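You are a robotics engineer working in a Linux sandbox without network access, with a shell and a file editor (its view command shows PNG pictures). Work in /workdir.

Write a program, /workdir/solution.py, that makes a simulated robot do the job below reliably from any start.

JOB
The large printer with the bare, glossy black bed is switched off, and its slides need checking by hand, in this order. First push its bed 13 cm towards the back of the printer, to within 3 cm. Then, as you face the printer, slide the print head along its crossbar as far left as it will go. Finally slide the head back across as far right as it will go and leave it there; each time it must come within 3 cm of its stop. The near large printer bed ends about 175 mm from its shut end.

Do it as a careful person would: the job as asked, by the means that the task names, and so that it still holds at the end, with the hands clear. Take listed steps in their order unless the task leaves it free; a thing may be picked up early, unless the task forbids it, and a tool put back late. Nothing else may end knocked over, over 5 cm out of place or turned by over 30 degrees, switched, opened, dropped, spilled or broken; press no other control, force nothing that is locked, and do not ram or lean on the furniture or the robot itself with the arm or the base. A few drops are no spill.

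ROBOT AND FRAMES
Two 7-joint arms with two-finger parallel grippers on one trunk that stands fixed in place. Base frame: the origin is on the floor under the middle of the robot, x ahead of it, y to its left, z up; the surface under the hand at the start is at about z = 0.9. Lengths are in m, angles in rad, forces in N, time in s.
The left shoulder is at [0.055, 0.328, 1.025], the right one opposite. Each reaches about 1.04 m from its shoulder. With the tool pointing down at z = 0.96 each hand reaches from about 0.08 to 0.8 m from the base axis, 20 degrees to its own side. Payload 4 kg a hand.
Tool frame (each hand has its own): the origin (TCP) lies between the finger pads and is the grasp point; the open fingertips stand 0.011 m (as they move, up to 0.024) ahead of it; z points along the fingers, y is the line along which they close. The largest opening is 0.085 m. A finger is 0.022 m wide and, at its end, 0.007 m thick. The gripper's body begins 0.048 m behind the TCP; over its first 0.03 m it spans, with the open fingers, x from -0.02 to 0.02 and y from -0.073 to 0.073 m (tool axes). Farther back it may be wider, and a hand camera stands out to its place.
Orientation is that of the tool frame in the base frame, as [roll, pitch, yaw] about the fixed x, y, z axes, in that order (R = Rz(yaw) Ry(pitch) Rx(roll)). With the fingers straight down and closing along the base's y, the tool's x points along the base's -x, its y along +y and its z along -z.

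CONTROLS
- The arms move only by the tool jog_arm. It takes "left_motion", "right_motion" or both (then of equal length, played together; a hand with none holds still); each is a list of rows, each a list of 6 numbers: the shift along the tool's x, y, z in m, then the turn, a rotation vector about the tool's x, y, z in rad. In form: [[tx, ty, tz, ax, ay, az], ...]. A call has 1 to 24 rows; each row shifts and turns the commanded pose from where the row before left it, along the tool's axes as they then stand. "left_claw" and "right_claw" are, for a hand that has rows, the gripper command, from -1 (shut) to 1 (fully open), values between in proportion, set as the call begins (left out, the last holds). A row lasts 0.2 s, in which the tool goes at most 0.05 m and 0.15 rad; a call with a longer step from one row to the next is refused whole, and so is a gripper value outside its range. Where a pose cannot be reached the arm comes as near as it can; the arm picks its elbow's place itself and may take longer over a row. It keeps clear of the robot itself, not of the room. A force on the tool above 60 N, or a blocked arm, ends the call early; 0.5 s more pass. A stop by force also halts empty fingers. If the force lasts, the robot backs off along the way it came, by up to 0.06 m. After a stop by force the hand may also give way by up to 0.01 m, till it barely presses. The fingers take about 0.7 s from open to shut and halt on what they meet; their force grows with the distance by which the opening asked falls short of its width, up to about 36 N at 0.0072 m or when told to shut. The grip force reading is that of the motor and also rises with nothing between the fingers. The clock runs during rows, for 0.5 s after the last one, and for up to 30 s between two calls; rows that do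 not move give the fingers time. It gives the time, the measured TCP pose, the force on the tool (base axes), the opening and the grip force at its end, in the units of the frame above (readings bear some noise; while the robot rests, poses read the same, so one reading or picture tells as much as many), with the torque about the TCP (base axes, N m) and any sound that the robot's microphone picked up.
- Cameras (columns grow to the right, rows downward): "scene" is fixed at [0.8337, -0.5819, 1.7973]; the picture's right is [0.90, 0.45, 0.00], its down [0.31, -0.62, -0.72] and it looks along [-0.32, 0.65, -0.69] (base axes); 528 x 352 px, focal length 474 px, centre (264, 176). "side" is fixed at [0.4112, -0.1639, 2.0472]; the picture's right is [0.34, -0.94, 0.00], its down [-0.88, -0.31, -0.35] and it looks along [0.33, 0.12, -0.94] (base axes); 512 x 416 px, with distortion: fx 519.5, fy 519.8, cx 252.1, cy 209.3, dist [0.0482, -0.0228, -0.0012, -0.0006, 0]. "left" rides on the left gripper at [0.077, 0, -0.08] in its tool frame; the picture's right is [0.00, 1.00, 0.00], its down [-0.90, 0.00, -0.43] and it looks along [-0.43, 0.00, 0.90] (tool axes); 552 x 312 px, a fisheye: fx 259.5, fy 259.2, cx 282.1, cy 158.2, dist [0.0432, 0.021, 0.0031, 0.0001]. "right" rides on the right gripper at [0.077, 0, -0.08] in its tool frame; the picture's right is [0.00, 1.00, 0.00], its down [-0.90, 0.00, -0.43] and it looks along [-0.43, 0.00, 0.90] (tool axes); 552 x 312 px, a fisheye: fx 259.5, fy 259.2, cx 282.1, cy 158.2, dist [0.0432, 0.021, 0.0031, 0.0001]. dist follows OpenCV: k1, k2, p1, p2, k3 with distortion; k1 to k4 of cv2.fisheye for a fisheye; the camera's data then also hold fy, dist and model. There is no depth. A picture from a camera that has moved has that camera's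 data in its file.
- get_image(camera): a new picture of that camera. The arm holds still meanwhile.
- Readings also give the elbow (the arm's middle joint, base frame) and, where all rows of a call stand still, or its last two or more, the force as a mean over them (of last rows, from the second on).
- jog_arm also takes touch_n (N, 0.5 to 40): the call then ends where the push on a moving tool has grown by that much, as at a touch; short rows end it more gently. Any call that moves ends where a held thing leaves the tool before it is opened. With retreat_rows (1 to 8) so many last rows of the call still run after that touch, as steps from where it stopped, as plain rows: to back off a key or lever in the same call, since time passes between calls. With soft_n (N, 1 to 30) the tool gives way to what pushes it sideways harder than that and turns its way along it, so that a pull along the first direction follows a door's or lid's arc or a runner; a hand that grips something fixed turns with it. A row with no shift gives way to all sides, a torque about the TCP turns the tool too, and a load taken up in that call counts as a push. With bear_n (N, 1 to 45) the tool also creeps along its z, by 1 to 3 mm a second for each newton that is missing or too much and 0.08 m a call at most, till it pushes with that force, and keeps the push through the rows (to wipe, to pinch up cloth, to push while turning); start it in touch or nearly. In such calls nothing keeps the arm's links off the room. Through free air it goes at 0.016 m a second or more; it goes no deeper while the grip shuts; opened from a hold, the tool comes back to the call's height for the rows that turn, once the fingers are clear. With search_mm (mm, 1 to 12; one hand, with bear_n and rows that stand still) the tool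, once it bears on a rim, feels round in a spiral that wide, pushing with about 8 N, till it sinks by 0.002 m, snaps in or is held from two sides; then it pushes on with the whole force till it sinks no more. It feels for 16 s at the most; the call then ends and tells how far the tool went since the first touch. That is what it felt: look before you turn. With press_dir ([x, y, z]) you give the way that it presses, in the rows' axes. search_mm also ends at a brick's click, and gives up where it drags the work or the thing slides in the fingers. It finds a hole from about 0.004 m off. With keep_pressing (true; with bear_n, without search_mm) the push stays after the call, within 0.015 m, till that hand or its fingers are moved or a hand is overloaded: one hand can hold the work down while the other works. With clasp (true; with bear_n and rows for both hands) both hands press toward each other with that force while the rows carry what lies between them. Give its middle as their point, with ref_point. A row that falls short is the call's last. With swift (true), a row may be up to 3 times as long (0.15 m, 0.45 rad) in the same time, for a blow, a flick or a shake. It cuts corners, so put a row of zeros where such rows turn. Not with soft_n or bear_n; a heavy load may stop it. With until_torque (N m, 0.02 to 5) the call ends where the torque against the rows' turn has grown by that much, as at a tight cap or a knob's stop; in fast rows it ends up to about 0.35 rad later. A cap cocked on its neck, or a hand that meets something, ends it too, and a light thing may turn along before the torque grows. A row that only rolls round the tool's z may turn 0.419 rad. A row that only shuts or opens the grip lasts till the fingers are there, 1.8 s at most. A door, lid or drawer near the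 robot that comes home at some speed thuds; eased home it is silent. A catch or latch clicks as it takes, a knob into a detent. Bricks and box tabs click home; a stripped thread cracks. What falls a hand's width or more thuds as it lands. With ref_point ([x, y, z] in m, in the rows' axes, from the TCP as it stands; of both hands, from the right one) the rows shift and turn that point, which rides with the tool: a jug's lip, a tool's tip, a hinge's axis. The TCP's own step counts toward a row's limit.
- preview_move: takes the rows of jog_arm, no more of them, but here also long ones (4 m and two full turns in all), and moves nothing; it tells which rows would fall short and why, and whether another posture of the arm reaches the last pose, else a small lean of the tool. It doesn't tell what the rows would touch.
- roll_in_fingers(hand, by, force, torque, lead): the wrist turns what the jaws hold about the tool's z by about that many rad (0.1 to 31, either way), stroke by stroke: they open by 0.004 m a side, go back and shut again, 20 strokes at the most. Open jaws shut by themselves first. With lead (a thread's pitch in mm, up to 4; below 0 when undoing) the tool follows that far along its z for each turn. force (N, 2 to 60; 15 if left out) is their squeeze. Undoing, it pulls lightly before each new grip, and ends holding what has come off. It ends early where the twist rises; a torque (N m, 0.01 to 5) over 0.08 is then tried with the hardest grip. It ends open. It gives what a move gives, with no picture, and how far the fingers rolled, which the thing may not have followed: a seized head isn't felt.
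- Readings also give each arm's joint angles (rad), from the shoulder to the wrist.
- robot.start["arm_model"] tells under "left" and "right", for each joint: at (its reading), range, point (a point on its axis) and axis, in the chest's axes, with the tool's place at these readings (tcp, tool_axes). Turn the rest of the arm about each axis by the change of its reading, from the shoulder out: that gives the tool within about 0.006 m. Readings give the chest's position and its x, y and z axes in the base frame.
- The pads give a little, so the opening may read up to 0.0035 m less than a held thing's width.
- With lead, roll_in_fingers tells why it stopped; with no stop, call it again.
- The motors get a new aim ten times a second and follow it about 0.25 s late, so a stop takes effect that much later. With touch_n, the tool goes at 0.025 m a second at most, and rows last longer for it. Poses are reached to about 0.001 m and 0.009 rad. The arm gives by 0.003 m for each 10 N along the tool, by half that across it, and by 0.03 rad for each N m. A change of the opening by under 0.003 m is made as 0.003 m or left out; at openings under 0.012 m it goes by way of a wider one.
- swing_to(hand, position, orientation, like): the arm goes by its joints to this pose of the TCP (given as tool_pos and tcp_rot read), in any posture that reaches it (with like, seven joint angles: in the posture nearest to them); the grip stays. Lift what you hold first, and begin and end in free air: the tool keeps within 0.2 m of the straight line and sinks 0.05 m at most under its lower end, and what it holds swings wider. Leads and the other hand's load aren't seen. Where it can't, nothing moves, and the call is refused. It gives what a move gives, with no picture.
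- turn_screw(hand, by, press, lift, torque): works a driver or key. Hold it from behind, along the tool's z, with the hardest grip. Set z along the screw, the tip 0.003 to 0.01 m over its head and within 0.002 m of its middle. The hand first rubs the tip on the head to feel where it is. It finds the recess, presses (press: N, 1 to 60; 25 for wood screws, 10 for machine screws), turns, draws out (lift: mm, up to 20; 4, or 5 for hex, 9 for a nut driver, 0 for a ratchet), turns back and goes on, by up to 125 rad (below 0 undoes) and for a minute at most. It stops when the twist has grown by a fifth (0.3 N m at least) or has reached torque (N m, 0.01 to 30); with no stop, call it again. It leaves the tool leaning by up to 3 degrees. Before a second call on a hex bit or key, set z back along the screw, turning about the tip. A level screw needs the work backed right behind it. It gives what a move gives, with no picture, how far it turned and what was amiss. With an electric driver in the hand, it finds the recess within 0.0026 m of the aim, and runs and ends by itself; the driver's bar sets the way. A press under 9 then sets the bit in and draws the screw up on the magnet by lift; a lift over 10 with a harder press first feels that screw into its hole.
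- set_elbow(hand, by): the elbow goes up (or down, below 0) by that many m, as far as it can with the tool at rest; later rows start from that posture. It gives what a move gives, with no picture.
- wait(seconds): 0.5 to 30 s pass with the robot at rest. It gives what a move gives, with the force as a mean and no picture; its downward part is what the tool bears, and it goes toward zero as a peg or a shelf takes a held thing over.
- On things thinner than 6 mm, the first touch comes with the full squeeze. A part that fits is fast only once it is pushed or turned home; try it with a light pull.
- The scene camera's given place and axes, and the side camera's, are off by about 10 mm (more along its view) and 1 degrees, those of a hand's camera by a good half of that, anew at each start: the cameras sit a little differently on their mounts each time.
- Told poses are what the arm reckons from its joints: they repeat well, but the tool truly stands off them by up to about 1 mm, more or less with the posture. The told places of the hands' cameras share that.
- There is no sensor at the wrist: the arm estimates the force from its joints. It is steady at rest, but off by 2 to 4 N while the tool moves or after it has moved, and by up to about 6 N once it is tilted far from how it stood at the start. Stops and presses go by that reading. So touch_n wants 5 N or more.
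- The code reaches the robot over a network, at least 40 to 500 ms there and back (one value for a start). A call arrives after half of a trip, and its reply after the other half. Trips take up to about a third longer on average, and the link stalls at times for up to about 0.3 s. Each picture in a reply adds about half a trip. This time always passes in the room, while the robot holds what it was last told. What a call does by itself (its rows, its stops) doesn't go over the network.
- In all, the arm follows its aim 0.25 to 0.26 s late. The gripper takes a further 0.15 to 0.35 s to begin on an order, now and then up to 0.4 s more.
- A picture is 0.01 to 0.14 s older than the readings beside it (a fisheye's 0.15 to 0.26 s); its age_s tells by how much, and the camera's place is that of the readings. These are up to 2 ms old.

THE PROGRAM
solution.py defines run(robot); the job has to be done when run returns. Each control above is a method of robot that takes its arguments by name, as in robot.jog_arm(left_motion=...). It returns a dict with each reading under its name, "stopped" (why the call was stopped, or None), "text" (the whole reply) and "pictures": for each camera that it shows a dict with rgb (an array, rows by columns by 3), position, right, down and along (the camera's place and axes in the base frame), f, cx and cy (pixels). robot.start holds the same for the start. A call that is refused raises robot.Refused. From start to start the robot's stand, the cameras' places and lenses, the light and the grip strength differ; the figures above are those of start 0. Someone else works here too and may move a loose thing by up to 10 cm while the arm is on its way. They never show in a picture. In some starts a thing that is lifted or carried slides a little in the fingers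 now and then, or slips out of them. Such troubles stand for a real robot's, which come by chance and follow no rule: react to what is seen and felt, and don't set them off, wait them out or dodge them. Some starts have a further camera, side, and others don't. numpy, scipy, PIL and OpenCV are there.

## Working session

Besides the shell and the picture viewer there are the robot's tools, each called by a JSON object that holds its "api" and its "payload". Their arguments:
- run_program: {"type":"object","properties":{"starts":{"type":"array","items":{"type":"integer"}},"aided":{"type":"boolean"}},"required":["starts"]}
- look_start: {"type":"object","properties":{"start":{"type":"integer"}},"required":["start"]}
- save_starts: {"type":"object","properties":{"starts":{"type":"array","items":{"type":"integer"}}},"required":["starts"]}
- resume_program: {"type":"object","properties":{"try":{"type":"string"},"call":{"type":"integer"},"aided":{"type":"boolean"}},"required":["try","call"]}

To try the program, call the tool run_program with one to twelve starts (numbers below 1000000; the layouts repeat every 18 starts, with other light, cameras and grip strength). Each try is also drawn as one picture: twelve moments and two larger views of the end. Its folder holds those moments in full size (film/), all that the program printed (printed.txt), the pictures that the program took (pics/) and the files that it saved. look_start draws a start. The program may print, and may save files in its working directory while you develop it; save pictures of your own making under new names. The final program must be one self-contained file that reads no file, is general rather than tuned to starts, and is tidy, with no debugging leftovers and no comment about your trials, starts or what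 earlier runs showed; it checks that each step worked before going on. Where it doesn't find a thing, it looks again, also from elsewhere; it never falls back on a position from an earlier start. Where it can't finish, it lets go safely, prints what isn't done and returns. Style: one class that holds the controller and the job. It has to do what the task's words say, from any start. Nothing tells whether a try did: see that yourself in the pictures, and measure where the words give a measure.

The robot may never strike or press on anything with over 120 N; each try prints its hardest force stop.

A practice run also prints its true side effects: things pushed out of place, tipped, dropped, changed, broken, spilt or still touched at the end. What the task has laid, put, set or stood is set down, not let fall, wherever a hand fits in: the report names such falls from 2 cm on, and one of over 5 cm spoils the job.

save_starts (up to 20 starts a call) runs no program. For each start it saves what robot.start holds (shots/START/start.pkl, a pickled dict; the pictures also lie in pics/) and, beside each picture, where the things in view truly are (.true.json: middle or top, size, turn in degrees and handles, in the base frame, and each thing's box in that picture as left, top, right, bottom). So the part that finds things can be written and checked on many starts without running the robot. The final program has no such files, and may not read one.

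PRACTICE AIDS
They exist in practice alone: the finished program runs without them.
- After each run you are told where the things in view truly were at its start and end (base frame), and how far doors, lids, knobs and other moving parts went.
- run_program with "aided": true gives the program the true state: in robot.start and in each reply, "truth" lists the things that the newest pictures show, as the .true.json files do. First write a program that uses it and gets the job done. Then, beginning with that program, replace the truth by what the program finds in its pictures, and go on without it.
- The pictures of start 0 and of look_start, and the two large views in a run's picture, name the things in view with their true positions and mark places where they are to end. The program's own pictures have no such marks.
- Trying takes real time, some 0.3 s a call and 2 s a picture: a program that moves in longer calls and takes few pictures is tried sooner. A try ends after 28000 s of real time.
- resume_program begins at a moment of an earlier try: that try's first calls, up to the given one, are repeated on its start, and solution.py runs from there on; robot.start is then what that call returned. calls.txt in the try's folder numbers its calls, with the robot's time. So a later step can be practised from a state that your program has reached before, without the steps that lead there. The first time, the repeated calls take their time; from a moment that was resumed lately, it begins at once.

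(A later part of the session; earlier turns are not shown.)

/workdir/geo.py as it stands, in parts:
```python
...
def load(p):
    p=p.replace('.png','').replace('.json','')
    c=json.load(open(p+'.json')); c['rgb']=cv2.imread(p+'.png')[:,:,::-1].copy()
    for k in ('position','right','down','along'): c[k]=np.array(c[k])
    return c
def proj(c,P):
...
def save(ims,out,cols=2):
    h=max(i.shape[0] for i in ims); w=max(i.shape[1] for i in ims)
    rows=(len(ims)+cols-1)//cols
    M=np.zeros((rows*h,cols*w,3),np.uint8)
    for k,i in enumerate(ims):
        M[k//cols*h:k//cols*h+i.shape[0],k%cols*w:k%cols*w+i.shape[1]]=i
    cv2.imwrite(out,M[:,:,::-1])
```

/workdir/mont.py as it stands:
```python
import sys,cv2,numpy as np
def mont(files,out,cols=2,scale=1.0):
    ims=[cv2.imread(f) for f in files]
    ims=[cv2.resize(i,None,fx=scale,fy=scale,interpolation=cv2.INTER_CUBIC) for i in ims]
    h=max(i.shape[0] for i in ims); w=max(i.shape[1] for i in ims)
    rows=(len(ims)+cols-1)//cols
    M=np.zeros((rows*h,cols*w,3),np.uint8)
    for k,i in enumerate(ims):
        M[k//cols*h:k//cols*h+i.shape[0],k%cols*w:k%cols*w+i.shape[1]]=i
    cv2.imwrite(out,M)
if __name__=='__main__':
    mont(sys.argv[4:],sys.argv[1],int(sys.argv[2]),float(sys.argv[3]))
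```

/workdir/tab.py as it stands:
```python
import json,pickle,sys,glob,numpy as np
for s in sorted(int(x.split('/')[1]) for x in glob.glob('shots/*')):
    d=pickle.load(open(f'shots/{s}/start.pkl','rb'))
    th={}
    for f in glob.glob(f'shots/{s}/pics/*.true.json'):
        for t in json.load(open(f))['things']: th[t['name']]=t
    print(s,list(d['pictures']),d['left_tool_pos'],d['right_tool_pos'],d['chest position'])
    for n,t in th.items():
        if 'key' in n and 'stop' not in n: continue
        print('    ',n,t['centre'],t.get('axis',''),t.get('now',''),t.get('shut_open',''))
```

{"api": "run_program", "payload": {"starts": [1,2,3,13], "aided": true}}

```text
start 1: the program ran to its end; ended at 91 s after 45 calls; force stops 0; side effects: none; picture: runs/005_start1/film.png
truly, at the start (base frame, m): near large printer bed middle [0.659, -0.035, 1.002], slid to -0.105 (shut -0.15, open 0.2); near large printer print head middle [0.798, -0.072, 1.22], slid to -0.02 (shut -0.22, open 0.1); near large printer heat key middle [0.517, 0.33, 0.999], slid to -0.0 (shut 0.0, open 0.003); near large printer probe key middle [0.501, 0.33, 0.982], slid to -0.0 (shut 0.0, open 0.003); near large printer print key middle [0.517, 0.366, 0.999], slid to -0.0 (shut 0.0, open 0.003); near large printer home key middle [0.501, 0.366, 0.982], slid to -0.0 (shut 0.0, open 0.003); near large printer load key middle [0.517, 0.294, 0.999], slid to -0.0 (shut 0.0, open 0.003); near large printer stop key middle [0.501, 0.294, 0.982], slid to -0.0 (shut 0.0, open 0.003); near large printer power switch middle [0.364, 0.205, 0.964], turned to -7.0 degrees (shut -7.0, open 7.0); hex driver middle [0.394, -0.462, 0.904], turned -145.0 degrees; far large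 printer home key middle [0.525, -0.584, 1.011], slid to -0.0 (shut 0.0, open 0.003); far large printer print key middle [0.541, -0.584, 1.029], slid to -0.0 (shut 0.0, open 0.003); far large printer probe key middle [0.525, -0.62, 1.011], slid to -0.0 (shut 0.0, open 0.003); far large printer heat key middle [0.541, -0.62, 1.029], slid to -0.0 (shut 0.0, open 0.003); far large printer stop key middle [0.525, -0.656, 1.011], slid to -0.0 (shut 0.0, open 0.003); far large printer load key middle [0.541, -0.656, 1.029], slid to -0.0 (shut 0.0, open 0.003)
truly, at the end (base frame, m): near large printer bed middle [0.79, -0.035, 1.002], slid to 0.0259 (shut -0.15, open 0.2); near large printer print head middle [0.798, 0.121, 1.219], slid to -0.2132 (shut -0.22, open 0.1); near large printer load key middle [0.517, 0.294, 0.999], slid to -0.0 (shut 0.0, open 0.003); near large printer gantry middle [0.826, -0.022, 1.182], slid to 0.1073 (shut 0.0, open 0.44); near large printer print key middle [0.517, 0.366, 0.999], slid to -0.0 (shut 0.0, open 0.003); near large printer heat key middle [0.517, 0.33, 0.999], slid to -0.0 (shut 0.0, open 0.003); near large printer home key middle [0.501, 0.366, 0.982], slid to -0.0 (shut 0.0, open 0.003); near large printer stop key middle [0.501, 0.294, 0.982], slid to -0.0 (shut 0.0, open 0.003); near large printer probe key middle [0.501, 0.33, 0.982], slid to -0.0 (shut 0.0, open 0.003); near large printer power switch middle [0.364, 0.205, 0.964], turned to -7.0 degrees (shut -7.0, open 7.0)
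truly, parts that move: near large printer bed slides from -150 (shut) to 200 (open) mm: -105 at the start, -105 to 25.9 on the way, 25.9 at the end; near large printer print head slides from -220 (shut) to 100 (open) mm: -20 at the start, -220 to -20 on the way, -213.2 at the end; near large printer heat key slides from 0 (shut) to 3 (open) mm: -0 at the start, -0 to -0 on the way, -0 at the end; near large printer probe key slides from 0 (shut) to 3 (open) mm: -0 at the start, -0 to -0 on the way, -0 at the end; near large printer print key slides from 0 (shut) to 3 (open) mm: -0 at the start, -0 to -0 on the way, -0 at the end; near large printer home key slides from 0 (shut) to 3 (open) mm: -0 at the start, -0 to -0 on the way, -0 at the end; near large printer load key slides from 0 (shut) to 3 (open) mm: -0 at the start, -0 to -0 on the way, -0 at the end; near large printer stop key slides from 0 (shut) to 3 (open) mm: -0 at the start, -0 to -0 on the way, -0 at the end
.71, 0.53, 0.08, 1.38, 1.7, 0.64, -1.91] {'bed': 0.0259, 'head': -0.02, 'gantry': 0.108} 
r 62.8 aim None at [0.7646, -0.0143, 1.2296] F [-0.2, -2.3, -0.1] gap 0.042 25.5 q [0.71, 0.53, 0.08, 1.38, 1.7, 0.64, -1.91] {'bed': 0.0259, 'head': -0.02, 'gantry': 0.108} 
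r 64.9 aim None at [0.7646, -0.0143, 1.2296] F [0.1, -2.4, -0.6] gap 0.0475 0.1 q [0.71, 0.53, 0.08, 1.38, 1.7, 0.64, -1.91] {'bed': 0.0259, 'head': -0.02, 'gantry': 0.1079} 
r 68.0 aim None at [0.7661, 0.0286, 1.2293] F [-1.6, -10.0, -2.5] gap 0.0492 3.5 q [0.76, 0.6, 0.05, 1.25, 1.61, 0.71, -1.81] {'bed': 0.0259, 'head': -0.059, 'gantry': 0.1079} 
r 71.2 aim None at [0.766, 0.076, 1.2292] F [-0.4, -9.0, -2.5] gap 0.0488 3.0 q [0.81, 0.69, 0.02, 1.1, 1.53, 0.78, -1.7] {'bed': 0.0259, 'head': -0.1064, 'gantry': 0.1078} 
r 74.3 aim None at [0.7657, 0.1233, 1.2292] F [2.0, -9.5, -2.3] gap 0.0488 2.6 q [0.85, 0.78, 0.0, 0.92, 1.46, 0.85, -1.59] {'bed': 0.0259, 'head': -0.1538, 'gantry': 0.1077} 
r 77.5 aim None at [0.7654, 0.1722, 1.2292] F [2.0, -10.5, -1.6] gap 0.0488 2.8 q [0.89, 0.91, -0.03, 0.68, 1.39, 0.93, -1.45] {'bed': 0.0259, 'head': -0.2025, 'gantry': 0.1076} 
r 79.8 aim None at [0.7662, 0.1894, 1.2294] F [-1.4, -5.4, -1.2] gap 0.0484 1.8 q [0.91, 0.98, -0.04, 0.52, 1.35, 0.98, -1.36] {'bed': 0.0259, 'head': -0.22, 'gantry': 0.1075} stopped in row 8 (right hand): the force on the tool changed by as much as was asked; the commanded pose now lies on the row's line, as far along as the tool got
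r 82.7 aim None at [0.7707, 0.1904, 1.2306] F [-12.5, -28.7, -0.6] gap 0.0504 16.8 q [0.91, 1.02, -0.04, 0.44, 1.33, 1.0, -1.31] {'bed': 0.0259, 'head': -0.22, 'gantry': 0.1075} 
r 85.0 aim None at [0.7696, 0.1869, 1.231] F [0.3, -2.3, -2.0] gap 0.0475 0.0 q [0.9, 0.98, -0.03, 0.53, 1.35, 0.97, -1.37] {'bed': 0.0259, 'head': -0.22, 'gantry': 0.1074} stopped in row 4 (right hand): the held thing left the tool; the commanded pose is now the measured one
r 87.3 aim None at [0.7684, 0.1761, 1.23] F [2.0, 3.9, -1.7] gap 0.0488 2.7 q [0.9, 0.93, -0.01, 0.63, 1.36, 0.93, -1.42] {'bed': 0.0259, 'head': -0.2134, 'gantry': 0.1074} 
r 89.1 aim [0.768 0.179 1.23 ] at [0.7693, 0.1742, 1.2312] F [-0.9, -2.1, -2.6] gap 0.0852 0.1 q [0.89, 0.92, -0.02, 0.64, 1.36, 0.92, -1.42] {'bed': 0.0259, 'head': -0.2132, 'gantry': 0.1073} 
r 90.7 aim [0.62  0.176 1.23 ] at [0.6213, 0.1753, 1.2302] F [0.5, -2.8, -1.1] gap 0.0852 0.0 q [1.12, 0.67, 0.05, 1.13, 1.46, 1.06, -1.73] {'bed': 0.0259, 'head': -0.2132, 'gantry': 0.1073}

start 2: the program ran to its end; ended at 111 s after 52 calls; force stops 0; side effects: none; picture: runs/005_start2/film.png
truly, at the start (base frame, m): near large printer bed middle [0.659, 0.015, 1.002], slid to -0.105 (shut -0.15, open 0.2); near large printer print head middle [0.798, -0.022, 1.22], slid to -0.02 (shut -0.22, open 0.1); near large printer power switch middle [0.364, 0.255, 0.964], turned to -7.0 degrees (shut -7.0, open 7.0); near large printer load key middle [0.517, 0.344, 0.999], slid to -0.0 (shut 0.0, open 0.003); near large printer stop key middle [0.501, 0.344, 0.982], slid to -0.0 (shut 0.0, open 0.003); near large printer heat key middle [0.517, 0.38, 0.999], slid to -0.0 (shut 0.0, open 0.003); near large printer probe key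 middle [0.501, 0.38, 0.982], slid to -0.0 (shut 0.0, open 0.003); near large printer print key middle [0.517, 0.416, 0.999], slid to -0.0 (shut 0.0, open 0.003); near large printer home key middle [0.501, 0.416, 0.982], slid to -0.0 (shut 0.0, open 0.003); hex driver middle [0.394, -0.412, 0.904], turned -145.0 degrees; far large printer home key middle [0.525, -0.534, 1.011], slid to -0.0 (shut 0.0, open 0.003); far large printer print key middle [0.541, -0.534, 1.029], slid to -0.0 (shut 0.0, open 0.003); far large printer probe key middle [0.525, -0.57, 1.011], slid to -0.0 (shut 0.0, open 0.003); far large printer heat key middle [0.541, -0.57, 1.029], slid to -0.0 (shut 0.0, open 0.003); far large printer stop key middle [0.525, -0.606, 1.011], slid to -0.0 (shut 0.0, open 0.003); far large printer load key middle [0.541, -0.606, 1.029], slid to -0.0 (shut 0.0, open 0.003)
truly, at the end (base frame, m): near large printer bed middle [0.788, 0.015, 1.002], slid to 0.0244 (shut -0.15, open 0.2); near large printer print head middle [0.798, -0.142, 1.218], slid to 0.1 (shut -0.22, open 0.1); near large printer gantry middle [0.826, 0.028, 1.181], slid to 0.1068 (shut 0.0, open 0.44); far large printer print key middle [0.541, -0.534, 1.029], slid to -0.0 (shut 0.0, open 0.003); far large printer home key middle [0.525, -0.534, 1.011], slid to -0.0 (shut 0.0, open 0.003); hex driver middle [0.394, -0.412, 0.904], turned -145.0 degrees; far large printer probe key middle [0.525, -0.57, 1.011], slid to -0.0 (shut 0.0, open 0.003); far large printer power switch middle [0.341, -0.695, 0.964], turned to -7.0 degrees (shut -7.0, open 7.0)
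truly, parts that move: near large printer bed slides from -150 (shut) to 200 (open) mm: -105 at the start, -105 to 24.4 on the way, 24.4 at the end; near large printer print head slides from -220 (shut) to 100 (open) mm: -20 at the start, -220 to 100 on the way, 100 at the end; near large printer power switch turns from -7 (shut) to 7 (open) degrees: -7 at the start, -7 to -7 on the way, -7 at the end; near large printer load key slides from 0 (shut) to 3 (open) mm: -0 at the start, -0 to -0 on the way, -0 at the end; near large printer stop key slides from 0 (shut) to 3 (open) mm: -0 at the start, -0 to -0 on the way, -0 at the end; near large printer heat key slides from 0 (shut) to 3 (open) mm: -0 at the start, -0 to -0 on the way, -0 at the end; near large printer probe key slides from 0 (shut) to 3 (open) mm: -0 at the start, -0 to -0 on the way, -0 at the end; near large printer print key slides from 0 (shut) to 3 (open) mm: -0 at the start, -0 to -0 on the way, -0 at the end
44, 'head': -0.22, 'gantry': 0.1075} stopped in row 9 (left hand): the force on the tool changed by as much as was asked; the commanded pose now lies on the row's line, as far along as the tool got
l 83.2 aim None at [0.7651, 0.2373, 1.2298] F [4.1, -16.0, 2.0] gap 0.0507 6.9 q [0.16, 0.31, -0.06, 1.73, 2.53, 0.36, -2.58] {'bed': 0.0244, 'head': -0.22, 'gantry': 0.1075} 
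l 86.2 aim None at [0.7666, 0.213, 1.2301] F [-3.0, 6.6, 0.0] gap 0.0491 3.4 q [0.32, 0.33, 0.04, 1.7, 2.33, 0.39, -2.43] {'bed': 0.0244, 'head': -0.2046, 'gantry': 0.1074} 
l 89.2 aim None at [0.7665, 0.1653, 1.2302] F [-3.0, 5.2, -1.5] gap 0.0497 3.1 q [0.44, 0.37, 0.07, 1.65, 2.13, 0.45, -2.27] {'bed': 0.0244, 'head': -0.1572, 'gantry': 0.1073} 
l 92.2 aim None at [0.7666, 0.1172, 1.2303] F [-4.7, 6.7, -0.7] gap 0.0497 3.6 q [0.54, 0.41, 0.06, 1.58, 1.96, 0.52, -2.13] {'bed': 0.0244, 'head': -0.1093, 'gantry': 0.1072} 
l 95.1 aim None at [0.7664, 0.0681, 1.2303] F [-3.7, 5.9, -1.9] gap 0.0497 3.7 q [0.63, 0.47, 0.08, 1.49, 1.82, 0.57, -2.01] {'bed': 0.0244, 'head': -0.06, 'gantry': 0.1072} 
l 98.0 aim None at [0.7666, 0.0205, 1.2304] F [-4.5, 5.3, -1.6] gap 0.0497 3.3 q [0.69, 0.53, 0.05, 1.38, 1.72, 0.64, -1.91] {'bed': 0.0244, 'head': -0.0123, 'gantry': 0.1071} 
l 101.0 aim None at [0.7667, -0.0272, 1.2306] F [-3.4, 6.2, 0.0] gap 0.0497 4.0 q [0.74, 0.6, 0.03, 1.26, 1.62, 0.71, -1.81] {'bed': 0.0244, 'head': 0.0354, 'gantry': 0.107} 
l 103.9 aim None at [0.7669, -0.0763, 1.2306] F [-4.4, 5.5, -0.4] gap 0.0497 3.6 q [0.79, 0.69, 0.0, 1.1, 1.54, 0.78, -1.7] {'bed': 0.0244, 'head': 0.0846, 'gantry': 0.1069} 
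l 106.3 aim None at [0.7676, -0.0913, 1.2308] F [-1.6, 2.2, -0.8] gap 0.0491 1.9 q [0.81, 0.72, 0.0, 1.04, 1.52, 0.81, -1.66] {'bed': 0.0244, 'head': 0.1, 'gantry': 0.1068} stopped in row 9 (left hand): the force on the tool changed by as much as was asked; the commanded pose now lies on the row's line, as far along as the tool got
l 108.4 aim None at [0.7687, -0.0934, 1.2306] F [-10.2, 18.4, -3.8] gap 0.0533 11.0 q [0.82, 0.74, -0.0, 1.01, 1.5, 0.83, -1.64] {'bed': 0.0244, 'head': 0.1, 'gantry': 0.1068} 
l 109.8 aim [ 0.769 -0.09   1.231] at [0.7653, -0.1075, 1.2297] F [-0.2, -0.8, -0.4] gap 0.0853 0.2 q [0.81, 0.72, -0.01, 1.03, 1.51, 0.78, -1.66] {'bed': 0.0244, 'head': 0.1, 'gantry': 0.1068} 
l 111.1 aim [ 0.62  -0.093  1.23 ] at [0.6214, -0.0928, 1.2318] F [-0.9, -0.9, -0.6] gap 0.0853 0.1 q [1.02, 0.49, 0.0, 1.44, 1.6, 1.0, -1.9] {'bed': 0.0244, 'head': 0.1, 'gantry': 0.1068}

start 3: the program ran to its end; ended at 103 s after 52 calls; force stops 0; side effects: none; picture: runs/005_start3/film.png
truly, at the start (base frame, m): near large printer bed middle [0.659, -0.085, 1.002], slid to -0.105 (shut -0.15, open 0.2); near large printer print head middle [0.798, -0.122, 1.22], slid to -0.02 (shut -0.22, open 0.1); near large printer print key middle [0.517, 0.316, 0.999], slid to -0.0 (shut 0.0, open 0.003); near large printer home key middle [0.501, 0.316, 0.982], slid to -0.0 (shut 0.0, open 0.003); near large printer heat key middle [0.517, 0.28, 0.999], slid to -0.0 (shut 0.0, open 0.003); near large printer probe key middle [0.501, 0.28, 0.982], slid to -0.0 (shut 0.0, open 0.003); near large printer load key middle [0.517, 0.244, 0.999], slid to -0.0 (shut 0.0, open 0.003); near large printer stop key middle [0.501, 0.244, 0.982], slid to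 -0.0 (shut 0.0, open 0.003); near large printer power switch middle [0.364, 0.155, 0.964], turned to -7.0 degrees (shut -7.0, open 7.0); hex driver middle [0.394, -0.512, 0.904], turned -145.0 degrees; far large printer home key middle [0.525, -0.634, 1.011], slid to -0.0 (shut 0.0, open 0.003); far large printer print key middle [0.541, -0.634, 1.029], slid to -0.0 (shut 0.0, open 0.003); far large printer probe key middle [0.525, -0.67, 1.011], slid to -0.0 (shut 0.0, open 0.003); far large printer heat key middle [0.541, -0.67, 1.029], slid to -0.0 (shut 0.0, open 0.003); solid bed glue tin middle [0.66, 0.49, 0.911], turned -90.0 degrees; far large printer stop key middle [0.525, -0.706, 1.011], slid to -0.0 (shut 0.0, open 0.003)
truly, at the end (base frame, m): near large printer bed middle [0.789, -0.085, 1.002], slid to 0.0255 (shut -0.15, open 0.2); near large printer print head middle [0.798, -0.242, 1.218], slid to 0.1 (shut -0.22, open 0.1); near large printer gantry middle [0.826, -0.072, 1.181], slid to 0.1067 (shut 0.0, open 0.44); near large printer print key middle [0.517, 0.316, 0.999], slid to -0.0 (shut 0.0, open 0.003); near large printer home key middle [0.501, 0.316, 0.982], slid to -0.0 (shut 0.0, open 0.003); near large printer heat key middle [0.517, 0.28, 0.999], slid to -0.0 (shut 0.0, open 0.003); near large printer probe key middle [0.501, 0.28, 0.982], slid to -0.0 (shut 0.0, open 0.003); near large printer load key middle [0.517, 0.244, 0.999], slid to -0.0 (shut 0.0, open 0.003); near large printer stop key middle [0.501, 0.244, 0.982], slid to -0.0 (shut 0.0, open 0.003); near large printer power switch middle [0.364, 0.155, 0.964], turned to -7.0 degrees (shut -7.0, open 7.0)
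truly, parts that move: near large printer bed slides from -150 (shut) to 200 (open) mm: -105 at the start, -105 to 25.5 on the way, 25.5 at the end; near large printer print head slides from -220 (shut) to 100 (open) mm: -20 at the start, -220 to 100 on the way, 100 at the end; near large printer print key slides from 0 (shut) to 3 (open) mm: -0 at the start, -0 to -0 on the way, -0 at the end; near large printer home key slides from 0 (shut) to 3 (open) mm: -0 at the start, -0 to -0 on the way, -0 at the end; near large printer heat key slides from 0 (shut) to 3 (open) mm: -0 at the start, -0 to -0 on the way, -0 at the end; near large printer probe key slides from 0 (shut) to 3 (open) mm: -0 at the start, -0 to -0 on the way, -0 at the end; near large printer load key slides from 0 (shut) to 3 (open) mm: -0 at the start, -0 to -0 on the way, -0 at the end; near large printer stop key slides from 0 (shut) to 3 (open) mm: -0 at the start, -0 to -0 on the way, -0 at the end
, 0.88, -1.53] {'bed': 0.0255, 'head': -0.22, 'gantry': 0.1075} stopped in row 8 (right hand): the force on the tool changed by as much as was asked; the commanded pose now lies on the row's line, as far along as the tool got
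r 74.2 aim None at [0.7706, 0.1381, 1.2296] F [-12.1, -23.5, 0.9] gap 0.0488 16.1 q [0.87, 0.85, 0.0, 0.79, 1.4, 0.9, -1.51] {'bed': 0.0255, 'head': -0.22, 'gantry': 0.1075} 
r 77.3 aim None at [0.7678, 0.114, 1.228] F [2.7, 9.2, 4.7] gap 0.0488 2.6 q [0.85, 0.76, 0.03, 0.96, 1.45, 0.82, -1.61] {'bed': 0.0255, 'head': -0.2024, 'gantry': 0.1074} 
r 80.3 aim None at [0.767, 0.0666, 1.2279] F [2.9, 10.4, 4.3] gap 0.0488 2.9 q [0.81, 0.67, 0.07, 1.14, 1.52, 0.74, -1.72] {'bed': 0.0255, 'head': -0.1553, 'gantry': 0.1073} 
r 83.2 aim None at [0.7666, 0.0183, 1.2276] F [4.8, 9.1, 4.4] gap 0.0488 3.8 q [0.77, 0.59, 0.1, 1.29, 1.61, 0.67, -1.83] {'bed': 0.0255, 'head': -0.1068, 'gantry': 0.1072} 
r 86.2 aim None at [0.7656, -0.0291, 1.2275] F [3.6, 9.4, 4.7] gap 0.0488 3.4 q [0.72, 0.52, 0.13, 1.41, 1.71, 0.6, -1.93] {'bed': 0.0255, 'head': -0.0595, 'gantry': 0.1071} 
r 89.2 aim None at [0.765, -0.0769, 1.2278] F [4.0, 8.9, 1.7] gap 0.0488 2.7 q [0.66, 0.45, 0.14, 1.52, 1.83, 0.54, -2.05] {'bed': 0.0255, 'head': -0.0116, 'gantry': 0.1071} 
r 92.2 aim None at [0.7649, -0.1246, 1.2281] F [6.4, 9.3, 3.5] gap 0.0488 2.6 q [0.58, 0.4, 0.14, 1.6, 1.98, 0.48, -2.16] {'bed': 0.0255, 'head': 0.036, 'gantry': 0.107} 
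r 95.1 aim None at [0.7638, -0.1729, 1.2283] F [4.9, 9.2, 1.1] gap 0.0488 3.3 q [0.46, 0.35, 0.11, 1.66, 2.15, 0.42, -2.3] {'bed': 0.0255, 'head': 0.0844, 'gantry': 0.1069} 
r 97.5 aim None at [0.7635, -0.1883, 1.2287] F [5.4, 5.4, 1.7] gap 0.0485 1.1 q [0.4, 0.34, 0.08, 1.68, 2.22, 0.4, -2.35] {'bed': 0.0255, 'head': 0.1, 'gantry': 0.1068} stopped in row 9 (right hand): the force on the tool changed by as much as was asked; the commanded pose now lies on the row's line, as far along as the tool got
r 99.7 aim None at [0.7639, -0.1893, 1.2286] F [9.6, 17.7, 2.3] gap 0.05 6.5 q [0.38, 0.34, 0.06, 1.69, 2.26, 0.4, -2.38] {'bed': 0.0255, 'head': 0.1, 'gantry': 0.1068} 
r 101.0 aim [ 0.764 -0.186  1.229] at [0.7633, -0.2033, 1.2294] F [2.9, 2.0, 4.8] gap 0.0847 0.0 q [0.38, 0.34, 0.07, 1.7, 2.23, 0.42, -2.36] {'bed': 0.0255, 'head': 0.1, 'gantry': 0.1067} 
r 102.4 aim [ 0.62  -0.189  1.23 ] at [0.6195, -0.1897, 1.2303] F [3.4, 2.3, 4.3] gap 0.0847 0.1 q [0.47, 0.05, -0.03, 2.06, 2.12, 0.59, -2.3] {'bed': 0.0255, 'head': 0.1, 'gantry': 0.1067}

start 13: the program ran to its end; ended at 114 s after 52 calls; force stops 0; side effects: none; picture: runs/005_start13/film.png
truly, at the start (base frame, m): near large printer bed middle [0.659, -0.035, 1.002], slid to -0.105 (shut -0.15, open 0.2); near large printer print head middle [0.798, -0.072, 1.22], slid to -0.02 (shut -0.22, open 0.1); near large printer heat key middle [0.517, 0.33, 0.999], slid to -0.0 (shut 0.0, open 0.003); near large printer probe key middle [0.501, 0.33, 0.982], slid to -0.0 (shut 0.0, open 0.003); near large printer print key middle [0.517, 0.366, 0.999], slid to -0.0 (shut 0.0, open 0.003); near large printer home key middle [0.501, 0.366, 0.982], slid to -0.0 (shut 0.0, open 0.003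); near large printer load key middle [0.517, 0.294, 0.999], slid to -0.0 (shut 0.0, open 0.003); near large printer stop key middle [0.501, 0.294, 0.982], slid to -0.0 (shut 0.0, open 0.003); near large printer power switch middle [0.364, 0.205, 0.964], turned to -7.0 degrees (shut -7.0, open 7.0); hex driver middle [0.394, -0.462, 0.904], turned -145.0 degrees; far large printer home key middle [0.525, -0.584, 1.011], slid to -0.0 (shut 0.0, open 0.003); far large printer print key middle [0.541, -0.584, 1.029], slid to -0.0 (shut 0.0, open 0.003); far large printer probe key middle [0.525, -0.62, 1.011], slid to -0.0 (shut 0.0, open 0.003); far large printer heat key middle [0.541, -0.62, 1.029], slid to -0.0 (shut 0.0, open 0.003); far large printer stop key middle [0.525, -0.656, 1.011], slid to -0.0 (shut 0.0, open 0.003); far large printer load key middle [0.541, -0.656, 1.029], slid to -0.0 (shut 0.0, open 0.003)
truly, at the end (base frame, m): near large printer bed middle [0.79, -0.035, 1.002], slid to 0.026 (shut -0.15, open 0.2); near large printer print head middle [0.798, -0.192, 1.218], slid to 0.1 (shut -0.22, open 0.1); near large printer gantry middle [0.826, -0.022, 1.181], slid to 0.1068 (shut 0.0, open 0.44); near large printer print key middle [0.517, 0.366, 0.999], slid to -0.0 (shut 0.0, open 0.003); near large printer home key middle [0.501, 0.366, 0.982], slid to -0.0 (shut 0.0, open 0.003); near large printer heat key middle [0.517, 0.33, 0.999], slid to -0.0 (shut 0.0, open 0.003); near large printer probe key middle [0.501, 0.33, 0.982], slid to -0.0 (shut 0.0, open 0.003); near large printer load key middle [0.517, 0.294, 0.999], slid to -0.0 (shut 0.0, open 0.003); near large printer stop key middle [0.501, 0.294, 0.982], slid to -0.0 (shut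 0.0, open 0.003); near large printer power switch middle [0.364, 0.205, 0.964], turned to -7.0 degrees (shut -7.0, open 7.0)
truly, parts that move: near large printer bed slides from -150 (shut) to 200 (open) mm: -105 at the start, -105 to 26 on the way, 26 at the end; near large printer print head slides from -220 (shut) to 100 (open) mm: -20 at the start, -220 to 100 on the way, 100 at the end; near large printer heat key slides from 0 (shut) to 3 (open) mm: -0 at the start, -0 to -0 on the way, -0 at the end; near large printer probe key slides from 0 (shut) to 3 (open) mm: -0 at the start, -0 to -0 on the way, -0 at the end; near large printer print key slides from 0 (shut) to 3 (open) mm: -0 at the start, -0 to -0 on the way, -0 at the end; near large printer home key slides from 0 (shut) to 3 (open) mm: -0 at the start, -0 to -0 on the way, -0 at the end; near large printer load key slides from 0 (shut) to 3 (open) mm: -0 at the start, -0 to -0 on the way, -0 at the end; near large printer stop key slides from 0 (shut) to 3 (open) mm: -0 at the start, -0 to -0 on the way, -0 at the end
se now lies on the row's line, as far along as the tool got
r 85.9 aim None at [0.7687, 0.1858, 1.2315] F [-9.0, -14.1, -1.1] gap 0.0432 17.0 q [0.9, 0.99, -0.05, 0.48, 1.33, 1.0, -1.33] {'bed': 0.026, 'head': -0.22, 'gantry': 0.1075} stopped in row 8 (right hand): the force on the tool changed by as much as was asked; the commanded pose now lies on the row's line, as far along as the tool got
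r 89.0 aim None at [0.7684, 0.1481, 1.23] F [5.8, 6.2, -1.2] gap 0.0464 2.7 q [0.88, 0.87, -0.0, 0.75, 1.38, 0.92, -1.48] {'bed': 0.026, 'head': -0.1842, 'gantry': 0.1074} 
r 92.0 aim None at [0.7681, 0.1007, 1.2295] F [6.2, 7.4, 0.3] gap 0.0464 3.2 q [0.84, 0.75, 0.04, 0.97, 1.44, 0.84, -1.61] {'bed': 0.026, 'head': -0.1367, 'gantry': 0.1073} 
r 95.0 aim None at [0.7673, 0.0534, 1.2294] F [6.6, 5.7, -1.2] gap 0.0464 3.1 q [0.81, 0.66, 0.07, 1.15, 1.51, 0.76, -1.71] {'bed': 0.026, 'head': -0.0896, 'gantry': 0.1073} 
r 98.0 aim None at [0.767, 0.0055, 1.2293] F [6.6, 6.8, -3.1] gap 0.0464 2.6 q [0.76, 0.58, 0.1, 1.29, 1.59, 0.68, -1.81] {'bed': 0.026, 'head': -0.0417, 'gantry': 0.1072} 
r 100.9 aim None at [0.7659, -0.042, 1.2294] F [5.2, 6.6, -2.0] gap 0.0464 2.6 q [0.72, 0.51, 0.13, 1.42, 1.69, 0.61, -1.91] {'bed': 0.026, 'head': 0.006, 'gantry': 0.1071} 
r 103.9 aim None at [0.7657, -0.0905, 1.2291] F [6.5, 6.1, -2.2] gap 0.0464 3.0 q [0.65, 0.44, 0.15, 1.52, 1.81, 0.55, -2.02] {'bed': 0.026, 'head': 0.0545, 'gantry': 0.107} 
r 106.9 aim None at [0.7654, -0.1361, 1.2291] F [6.7, 8.0, -3.0] gap 0.0468 3.4 q [0.57, 0.39, 0.15, 1.6, 1.95, 0.48, -2.14] {'bed': 0.026, 'head': 0.1, 'gantry': 0.1069} 
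r 108.5 aim None at [0.7653, -0.1362, 1.2291] F [4.9, 2.9, -1.4] gap 0.0461 0.7 q [0.55, 0.39, 0.13, 1.61, 2.0, 0.46, -2.18] {'bed': 0.026, 'head': 0.1, 'gantry': 0.1069} stopped in row 5 (right hand): the force on the tool changed by as much as was asked; the commanded pose now lies on the row's line, as far along as the tool got
r 110.6 aim None at [0.7658, -0.139, 1.2286] F [9.4, 15.0, 0.2] gap 0.0508 6.2 q [0.52, 0.38, 0.12, 1.62, 2.06, 0.44, -2.22] {'bed': 0.026, 'head': 0.1, 'gantry': 0.1068} 
r 112.0 aim [ 0.766 -0.136  1.229] at [0.7657, -0.1516, 1.2287] F [5.4, -0.6, -0.6] gap 0.0853 0.1 q [0.52, 0.38, 0.12, 1.63, 2.05, 0.46, -2.21] {'bed': 0.026, 'head': 0.1, 'gantry': 0.1068} 
r 113.4 aim [ 0.62  -0.139  1.23 ] at [0.6192, -0.1378, 1.2312] F [4.5, -0.6, 0.2] gap 0.0853 0.1 q [0.65, 0.11, 0.01, 1.98, 1.96, 0.7, -2.19] {'bed': 0.026, 'head': 0.1, 'gantry': 0.1068}
```

```bash
cd /workdir; ls runs/005_start3/pics/*.png | xargs -n1 basename | tr '\n' ' '; python3 mont.py v/a.png 4 0.85 $(ls runs/005_start3/pics/*.png | grep -v 000_) ; python3 mont.py v/b.png 4 0.85 $(for s in 1 2 13; do ls runs/005_start$s/pics/*.png | grep -v 000_ | sed -n '2p;4p;5p;7p'; done); grep -h -B1 -A4 "aim \[0.365" runs/005_start*/printed.txt | cut -c1-105 | head -40
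```

```text
000_left.png 000_right.png 000_scene.png 000_side.png 002_left.png 003_right.png 007_right.png 009_right.png 023_right.png 027_right.png 029_right.png 031_right.png 034_right.png 038_right.png 049_right.png 063_right.png 067_right.png l 27.4 aim [0.44  0.015 1.055] at [0.44, 0.0153, 1.0549] F [-2.1, 0.8, 0.3] gap 0.0 20.0 q [0.76, 0.44, 0
l 28.3 aim [0.365 0.015 1.055] at [0.3642, 0.0155, 1.0549] F [-0.4, 0.8, 0.2] gap 0.0 19.5 q [0.86, 0.31,
l 30.5 aim [0.365 0.015 1.026] at [0.3664, 0.0146, 1.0264] F [-0.3, -0.3, -0.2] gap 0.0 19.5 q [0.84, 0.3
l 34.2 aim [0.43  0.015 1.026] at [0.4254, 0.0141, 1.0263] F [-9.7, 1.3, 2.6] gap 0.0 14.3 q [0.77, 0.44,
l 38.6 aim [0.518 0.015 1.026] at [0.5181, 0.014, 1.0261] F [-10.8, 0.7, 2.0] gap 0.0 13.9 q [0.67, 0.62,
l 39.3 aim [0.5   0.015 1.026] at [0.5051, 0.017, 1.0259] F [-0.7, 1.3, -0.1] gap 0.0 19.2 q [0.68, 0.57,
l 40.2 aim [0.5   0.015 1.075] at [0.5002, 0.0155, 1.076] F [-0.7, -0.2, -0.4] gap 0.0 19.1 q [0.68, 0.57
```

View /workdir/v/a.png

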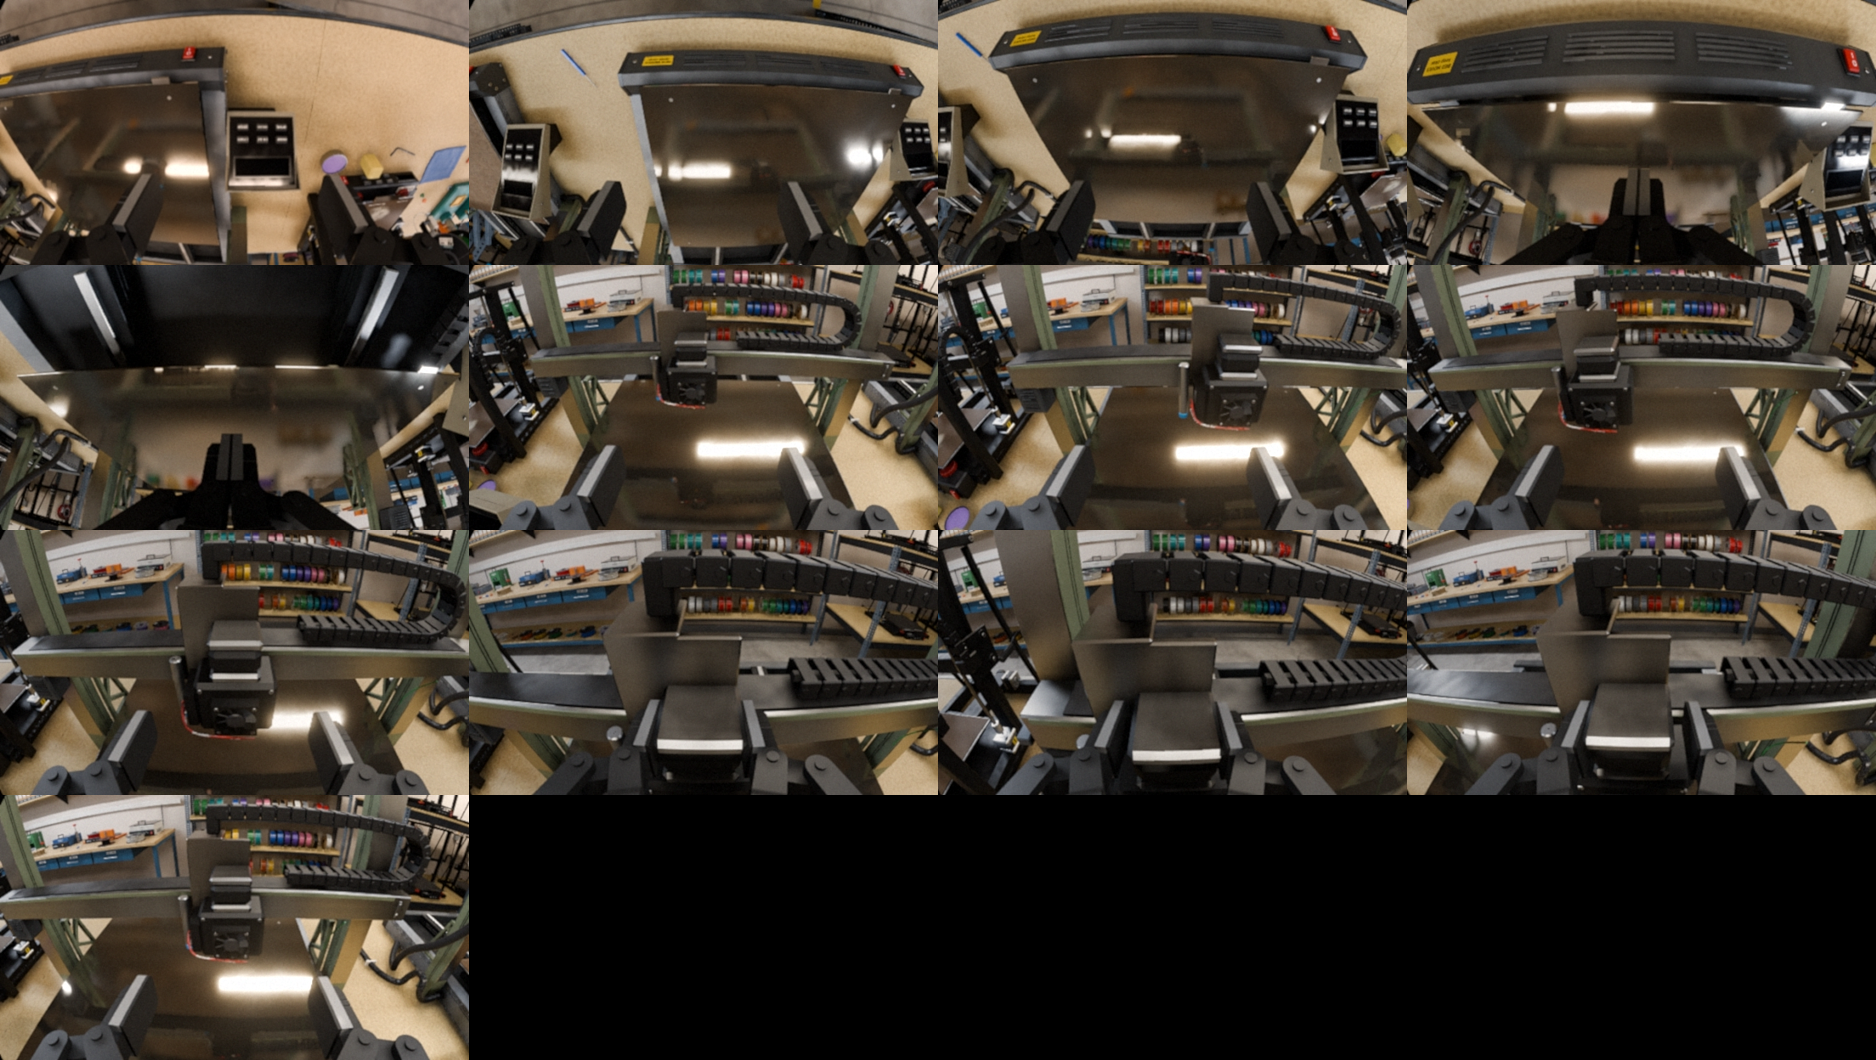

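View /workdir/v/b.png

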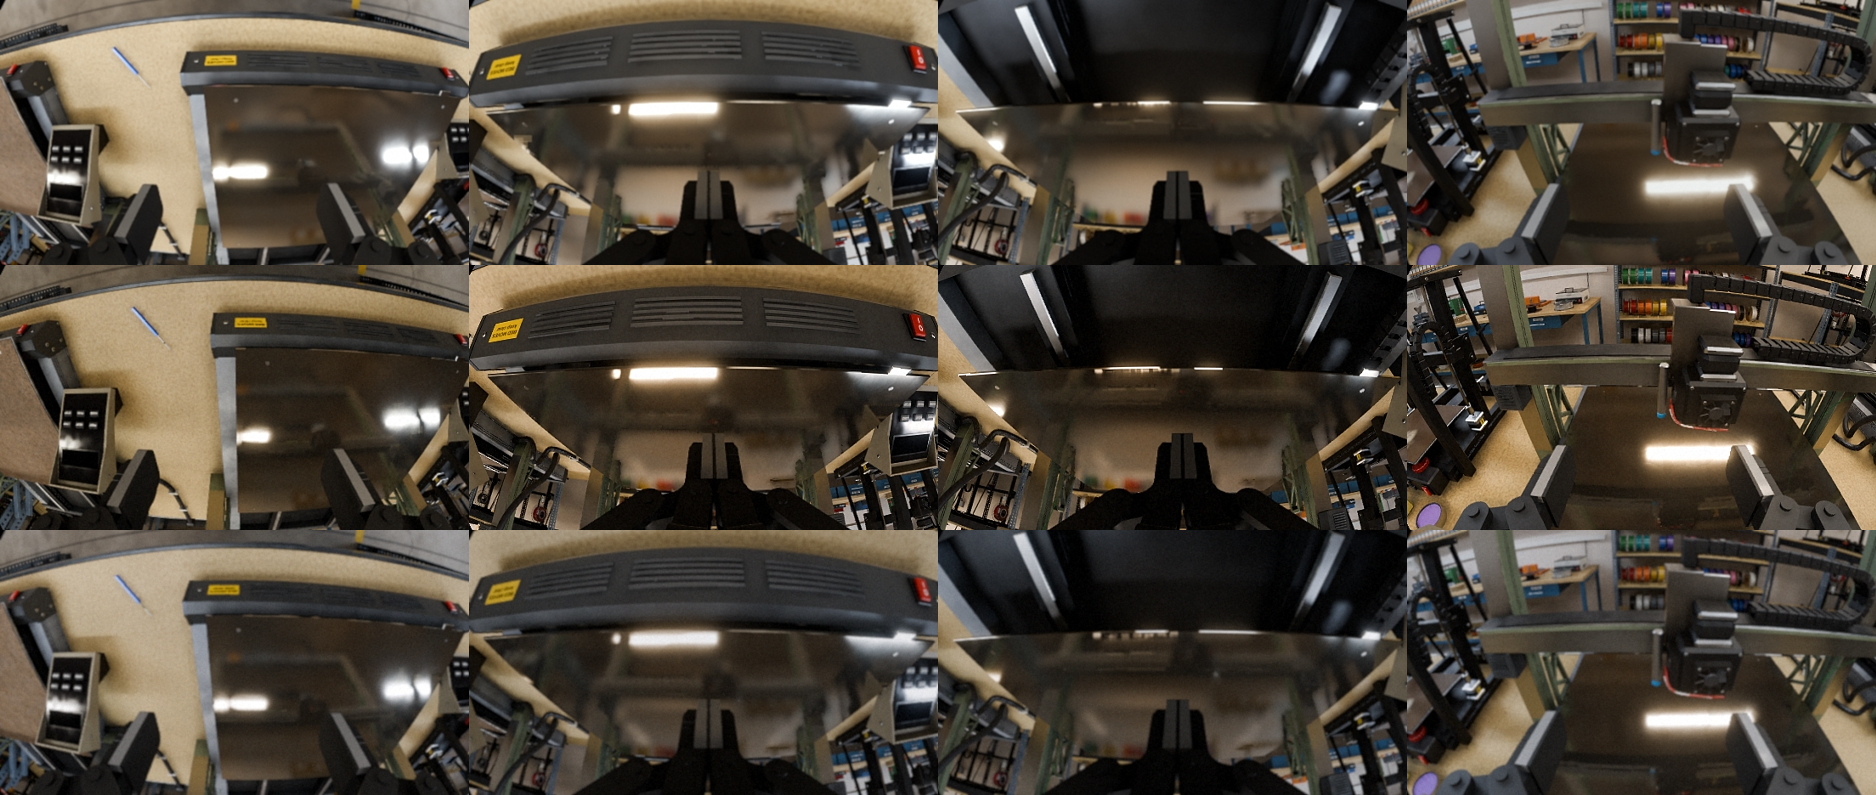

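{"api": "save_starts", "payload": {"starts": [100,101,102,103,104,105,106,107,108,109,110,111,112,113,114,115,116,117,118,119]}}

```text
shots/100: start.pkl, pics/000_scene.true.json, pics/000_right.true.json, pics/000_left.true.json, pics/000_side.true.json
shots/101: start.pkl, pics/000_scene.true.json, pics/000_right.true.json, pics/000_left.true.json, pics/000_side.true.json
shots/102: start.pkl, pics/000_scene.true.json, pics/000_right.true.json, pics/000_left.true.json, pics/000_side.true.json
shots/103: start.pkl, pics/000_scene.true.json, pics/000_right.true.json, pics/000_left.true.json, pics/000_side.true.json
shots/104: start.pkl, pics/000_scene.true.json, pics/000_right.true.json, pics/000_left.true.json, pics/000_side.true.json
shots/105: start.pkl, pics/000_scene.true.json, pics/000_right.true.json, pics/000_left.true.json, pics/000_side.true.json
shots/106: start.pkl, pics/000_scene.true.json, pics/000_right.true.json, pics/000_left.true.json, pics/000_side.true.json
shots/107: start.pkl, pics/000_scene.true.json, pics/000_right.true.json, pics/000_left.true.json, pics/000_side.true.json
shots/108: start.pkl, pics/000_scene.true.json, pics/000_right.true.json, pics/000_left.true.json, pics/000_side.true.json
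shots/109: start.pkl, pics/000_scene.true.json, pics/000_right.true.json, pics/000_left.true.json, pics/000_side.true.json
shots/110: start.pkl, pics/000_scene.true.json, pics/000_right.true.json, pics/000_left.true.json, pics/000_side.true.json
shots/111: start.pkl, pics/000_scene.true.json, pics/000_right.true.json, pics/000_left.true.json, pics/000_side.true.json
shots/112: start.pkl, pics/000_scene.true.json, pics/000_right.true.json, pics/000_left.true.json, pics/000_side.true.json
shots/113: start.pkl, pics/000_scene.true.json, pics/000_right.true.json, pics/000_left.true.json, pics/000_side.true.json
shots/114: start.pkl, pics/000_scene.true.json, pics/000_right.true.json, pics/000_left.true.json, pics/000_side.true.json
shots/115: start.pkl, pics/000_scene.true.json, pics/000_right.true.json, pics/000_left.true.json, pics/000_side.true.json
shots/116: start.pkl, pics/000_scene.true.json, pics/000_right.true.json, pics/000_left.true.json, pics/000_side.true.json
shots/117: start.pkl, pics/000_scene.true.json, pics/000_right.true.json, pics/000_left.true.json, pics/000_side.true.json
shots/118: start.pkl, pics/000_scene.true.json, pics/000_right.true.json, pics/000_left.true.json, pics/000_side.true.json
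shots/119: start.pkl, pics/000_scene.true.json, pics/000_right.true.json, pics/000_left.true.json, pics/000_side.true.json
```

```bash
cd /workdir; python3 tab.py | grep -e "printer bed" -e "print head" | sort | uniq -c; python3 tab.py | grep -c side; cat > col.py <<'E'
from geo import *
import glob
np.set_printoptions(precision=2,suppress=True,linewidth=200)
def st(c,P,kind,r):
    u,v=np.round(proj(c,P)).astype(int)
    if not(r<=u<552-r and r<=v<312-r): return None,None
    hsv=cv2.cvtColor(cv2.GaussianBlur(c['rgb'],(3,3),0).astype(np.float32)/255,cv2.COLOR_RGB2HSV)[v-r:v+r,u-r:u+r].reshape(-1,3)
    p=c['rgb'][v-r:v+r,u-r:u+r].reshape(-1,3).astype(float)
    sc={'y':np.minimum(p[:,0],p[:,1])-p[:,2],'r':p[:,0]-np.maximum(p[:,1],p[:,2]),'c':p[:,2]-p[:,0]}[kind]
    i=np.argsort(-sc)[:{'y':100,'r':40,'c':8}[kind]]
    h=hsv[i].copy(); h[:,0]=(h[:,0]+60)%360-60
    return np.median(h,0),c['rgb'][v-r:v+r,u-r:u+r]
if __name__=='__main__':
  A={'y':[],'r':[],'t':[]};ims=[];ims2=[]
  for s in sorted(int(x.split('/')[1]) for x in glob.glob('shots/*')):
    yc=-0.085+0.05*(s%3)
    R=load(f'shots/{s}/pics/000_right');L=load(f'shots/{s}/pics/000_left')
    a,i=st(R,[0.365,yc-0.237,0.965],'y',22);A['y'].append(a);ims.append(i)
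    a,i=st(L,[0.364,yc+0.24,0.964],'r',22);A['r'].append(a);ims2.append(i)
    u,v=np.round(proj(R,[0.33,yc-0.237,0.9])).astype(int)
    A['t'].append(np.median(cv2.cvtColor(R['rgb'].astype(np.float32)/255,cv2.COLOR_RGB2HSV)[v-3:v+3,u-10:u+10].reshape(-1,3),0))
  for k,v in A.items(): print(k,np.min(v,0),np.median(v,0),np.max(v,0))
  save([cv2.resize(i,None,fx=2,fy=2) for i in ims+ims2],'v/a.png',19)
  for s in (1,2,3,13):
    yc=-0.085+0.05*(s%3)
    f=sorted(glob.glob(f'runs/005_start{s}/pics/*.png'))[9:13]
    print(s,[st(load(x),[0.783,yc+0.078,1.132],'c',12)[0] for x in f])
E
python3 col.py
```

```text
     13      near large printer bed [0.659, -0.035, 1.002] [1.0, 0.0, 0.0] -0.105 [-0.15, 0.2]
     12      near large printer bed [0.659, -0.085, 1.002] [1.0, 0.0, 0.0] -0.105 [-0.15, 0.2]
     13      near large printer bed [0.659, 0.015, 1.002] [1.0, 0.0, 0.0] -0.105 [-0.15, 0.2]
     13      near large printer print head [0.798, -0.022, 1.22] [0.0, -1.0, 0.0] -0.02 [-0.22, 0.1]
     13      near large printer print head [0.798, -0.072, 1.22] [0.0, -1.0, 0.0] -0.02 [-0.22, 0.1]
     12      near large printer print head [0.798, -0.122, 1.22] [0.0, -1.0, 0.0] -0.02 [-0.22, 0.1]
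38
y [41.42  0.71  0.64] [45.33  0.86  0.74] [47.41  0.95  0.89]
r [3.21 0.79 0.44] [5.96 0.95 0.56] [8.83 0.98 0.7 ]
t [32.14  0.27  0.47] [36.    0.36  0.67] [39.71  0.51  0.78]
1 [array([208.41,   0.42,   0.45], dtype=float32), array([201.74,   0.66,   0.48], dtype=float32), array([210.56,   0.34,   0.27], dtype=float32), array([216.43,   0.29,   0.14], dtype=float32)]
2 [array([198.61,   0.62,   0.48], dtype=float32), array([197.27,   0.81,   0.55], dtype=float32), array([201.51,   0.52,   0.33], dtype=float32), array([215.  ,   0.17,   0.27], dtype=float32)]
3 [array([207.3 ,   0.38,   0.45], dtype=float32), array([199.25,   0.72,   0.56], dtype=float32), array([212.52,   0.36,   0.24], dtype=float32), array([210.  ,   0.17,   0.13], dtype=float32)]
13 [array([209.  ,   0.45,   0.58], dtype=float32), array([200.75,   0.79,   0.6 ], dtype=float32), array([210.94,   0.47,   0.33], dtype=float32), array([255.  ,   0.16,   0.09], dtype=float32)]
```

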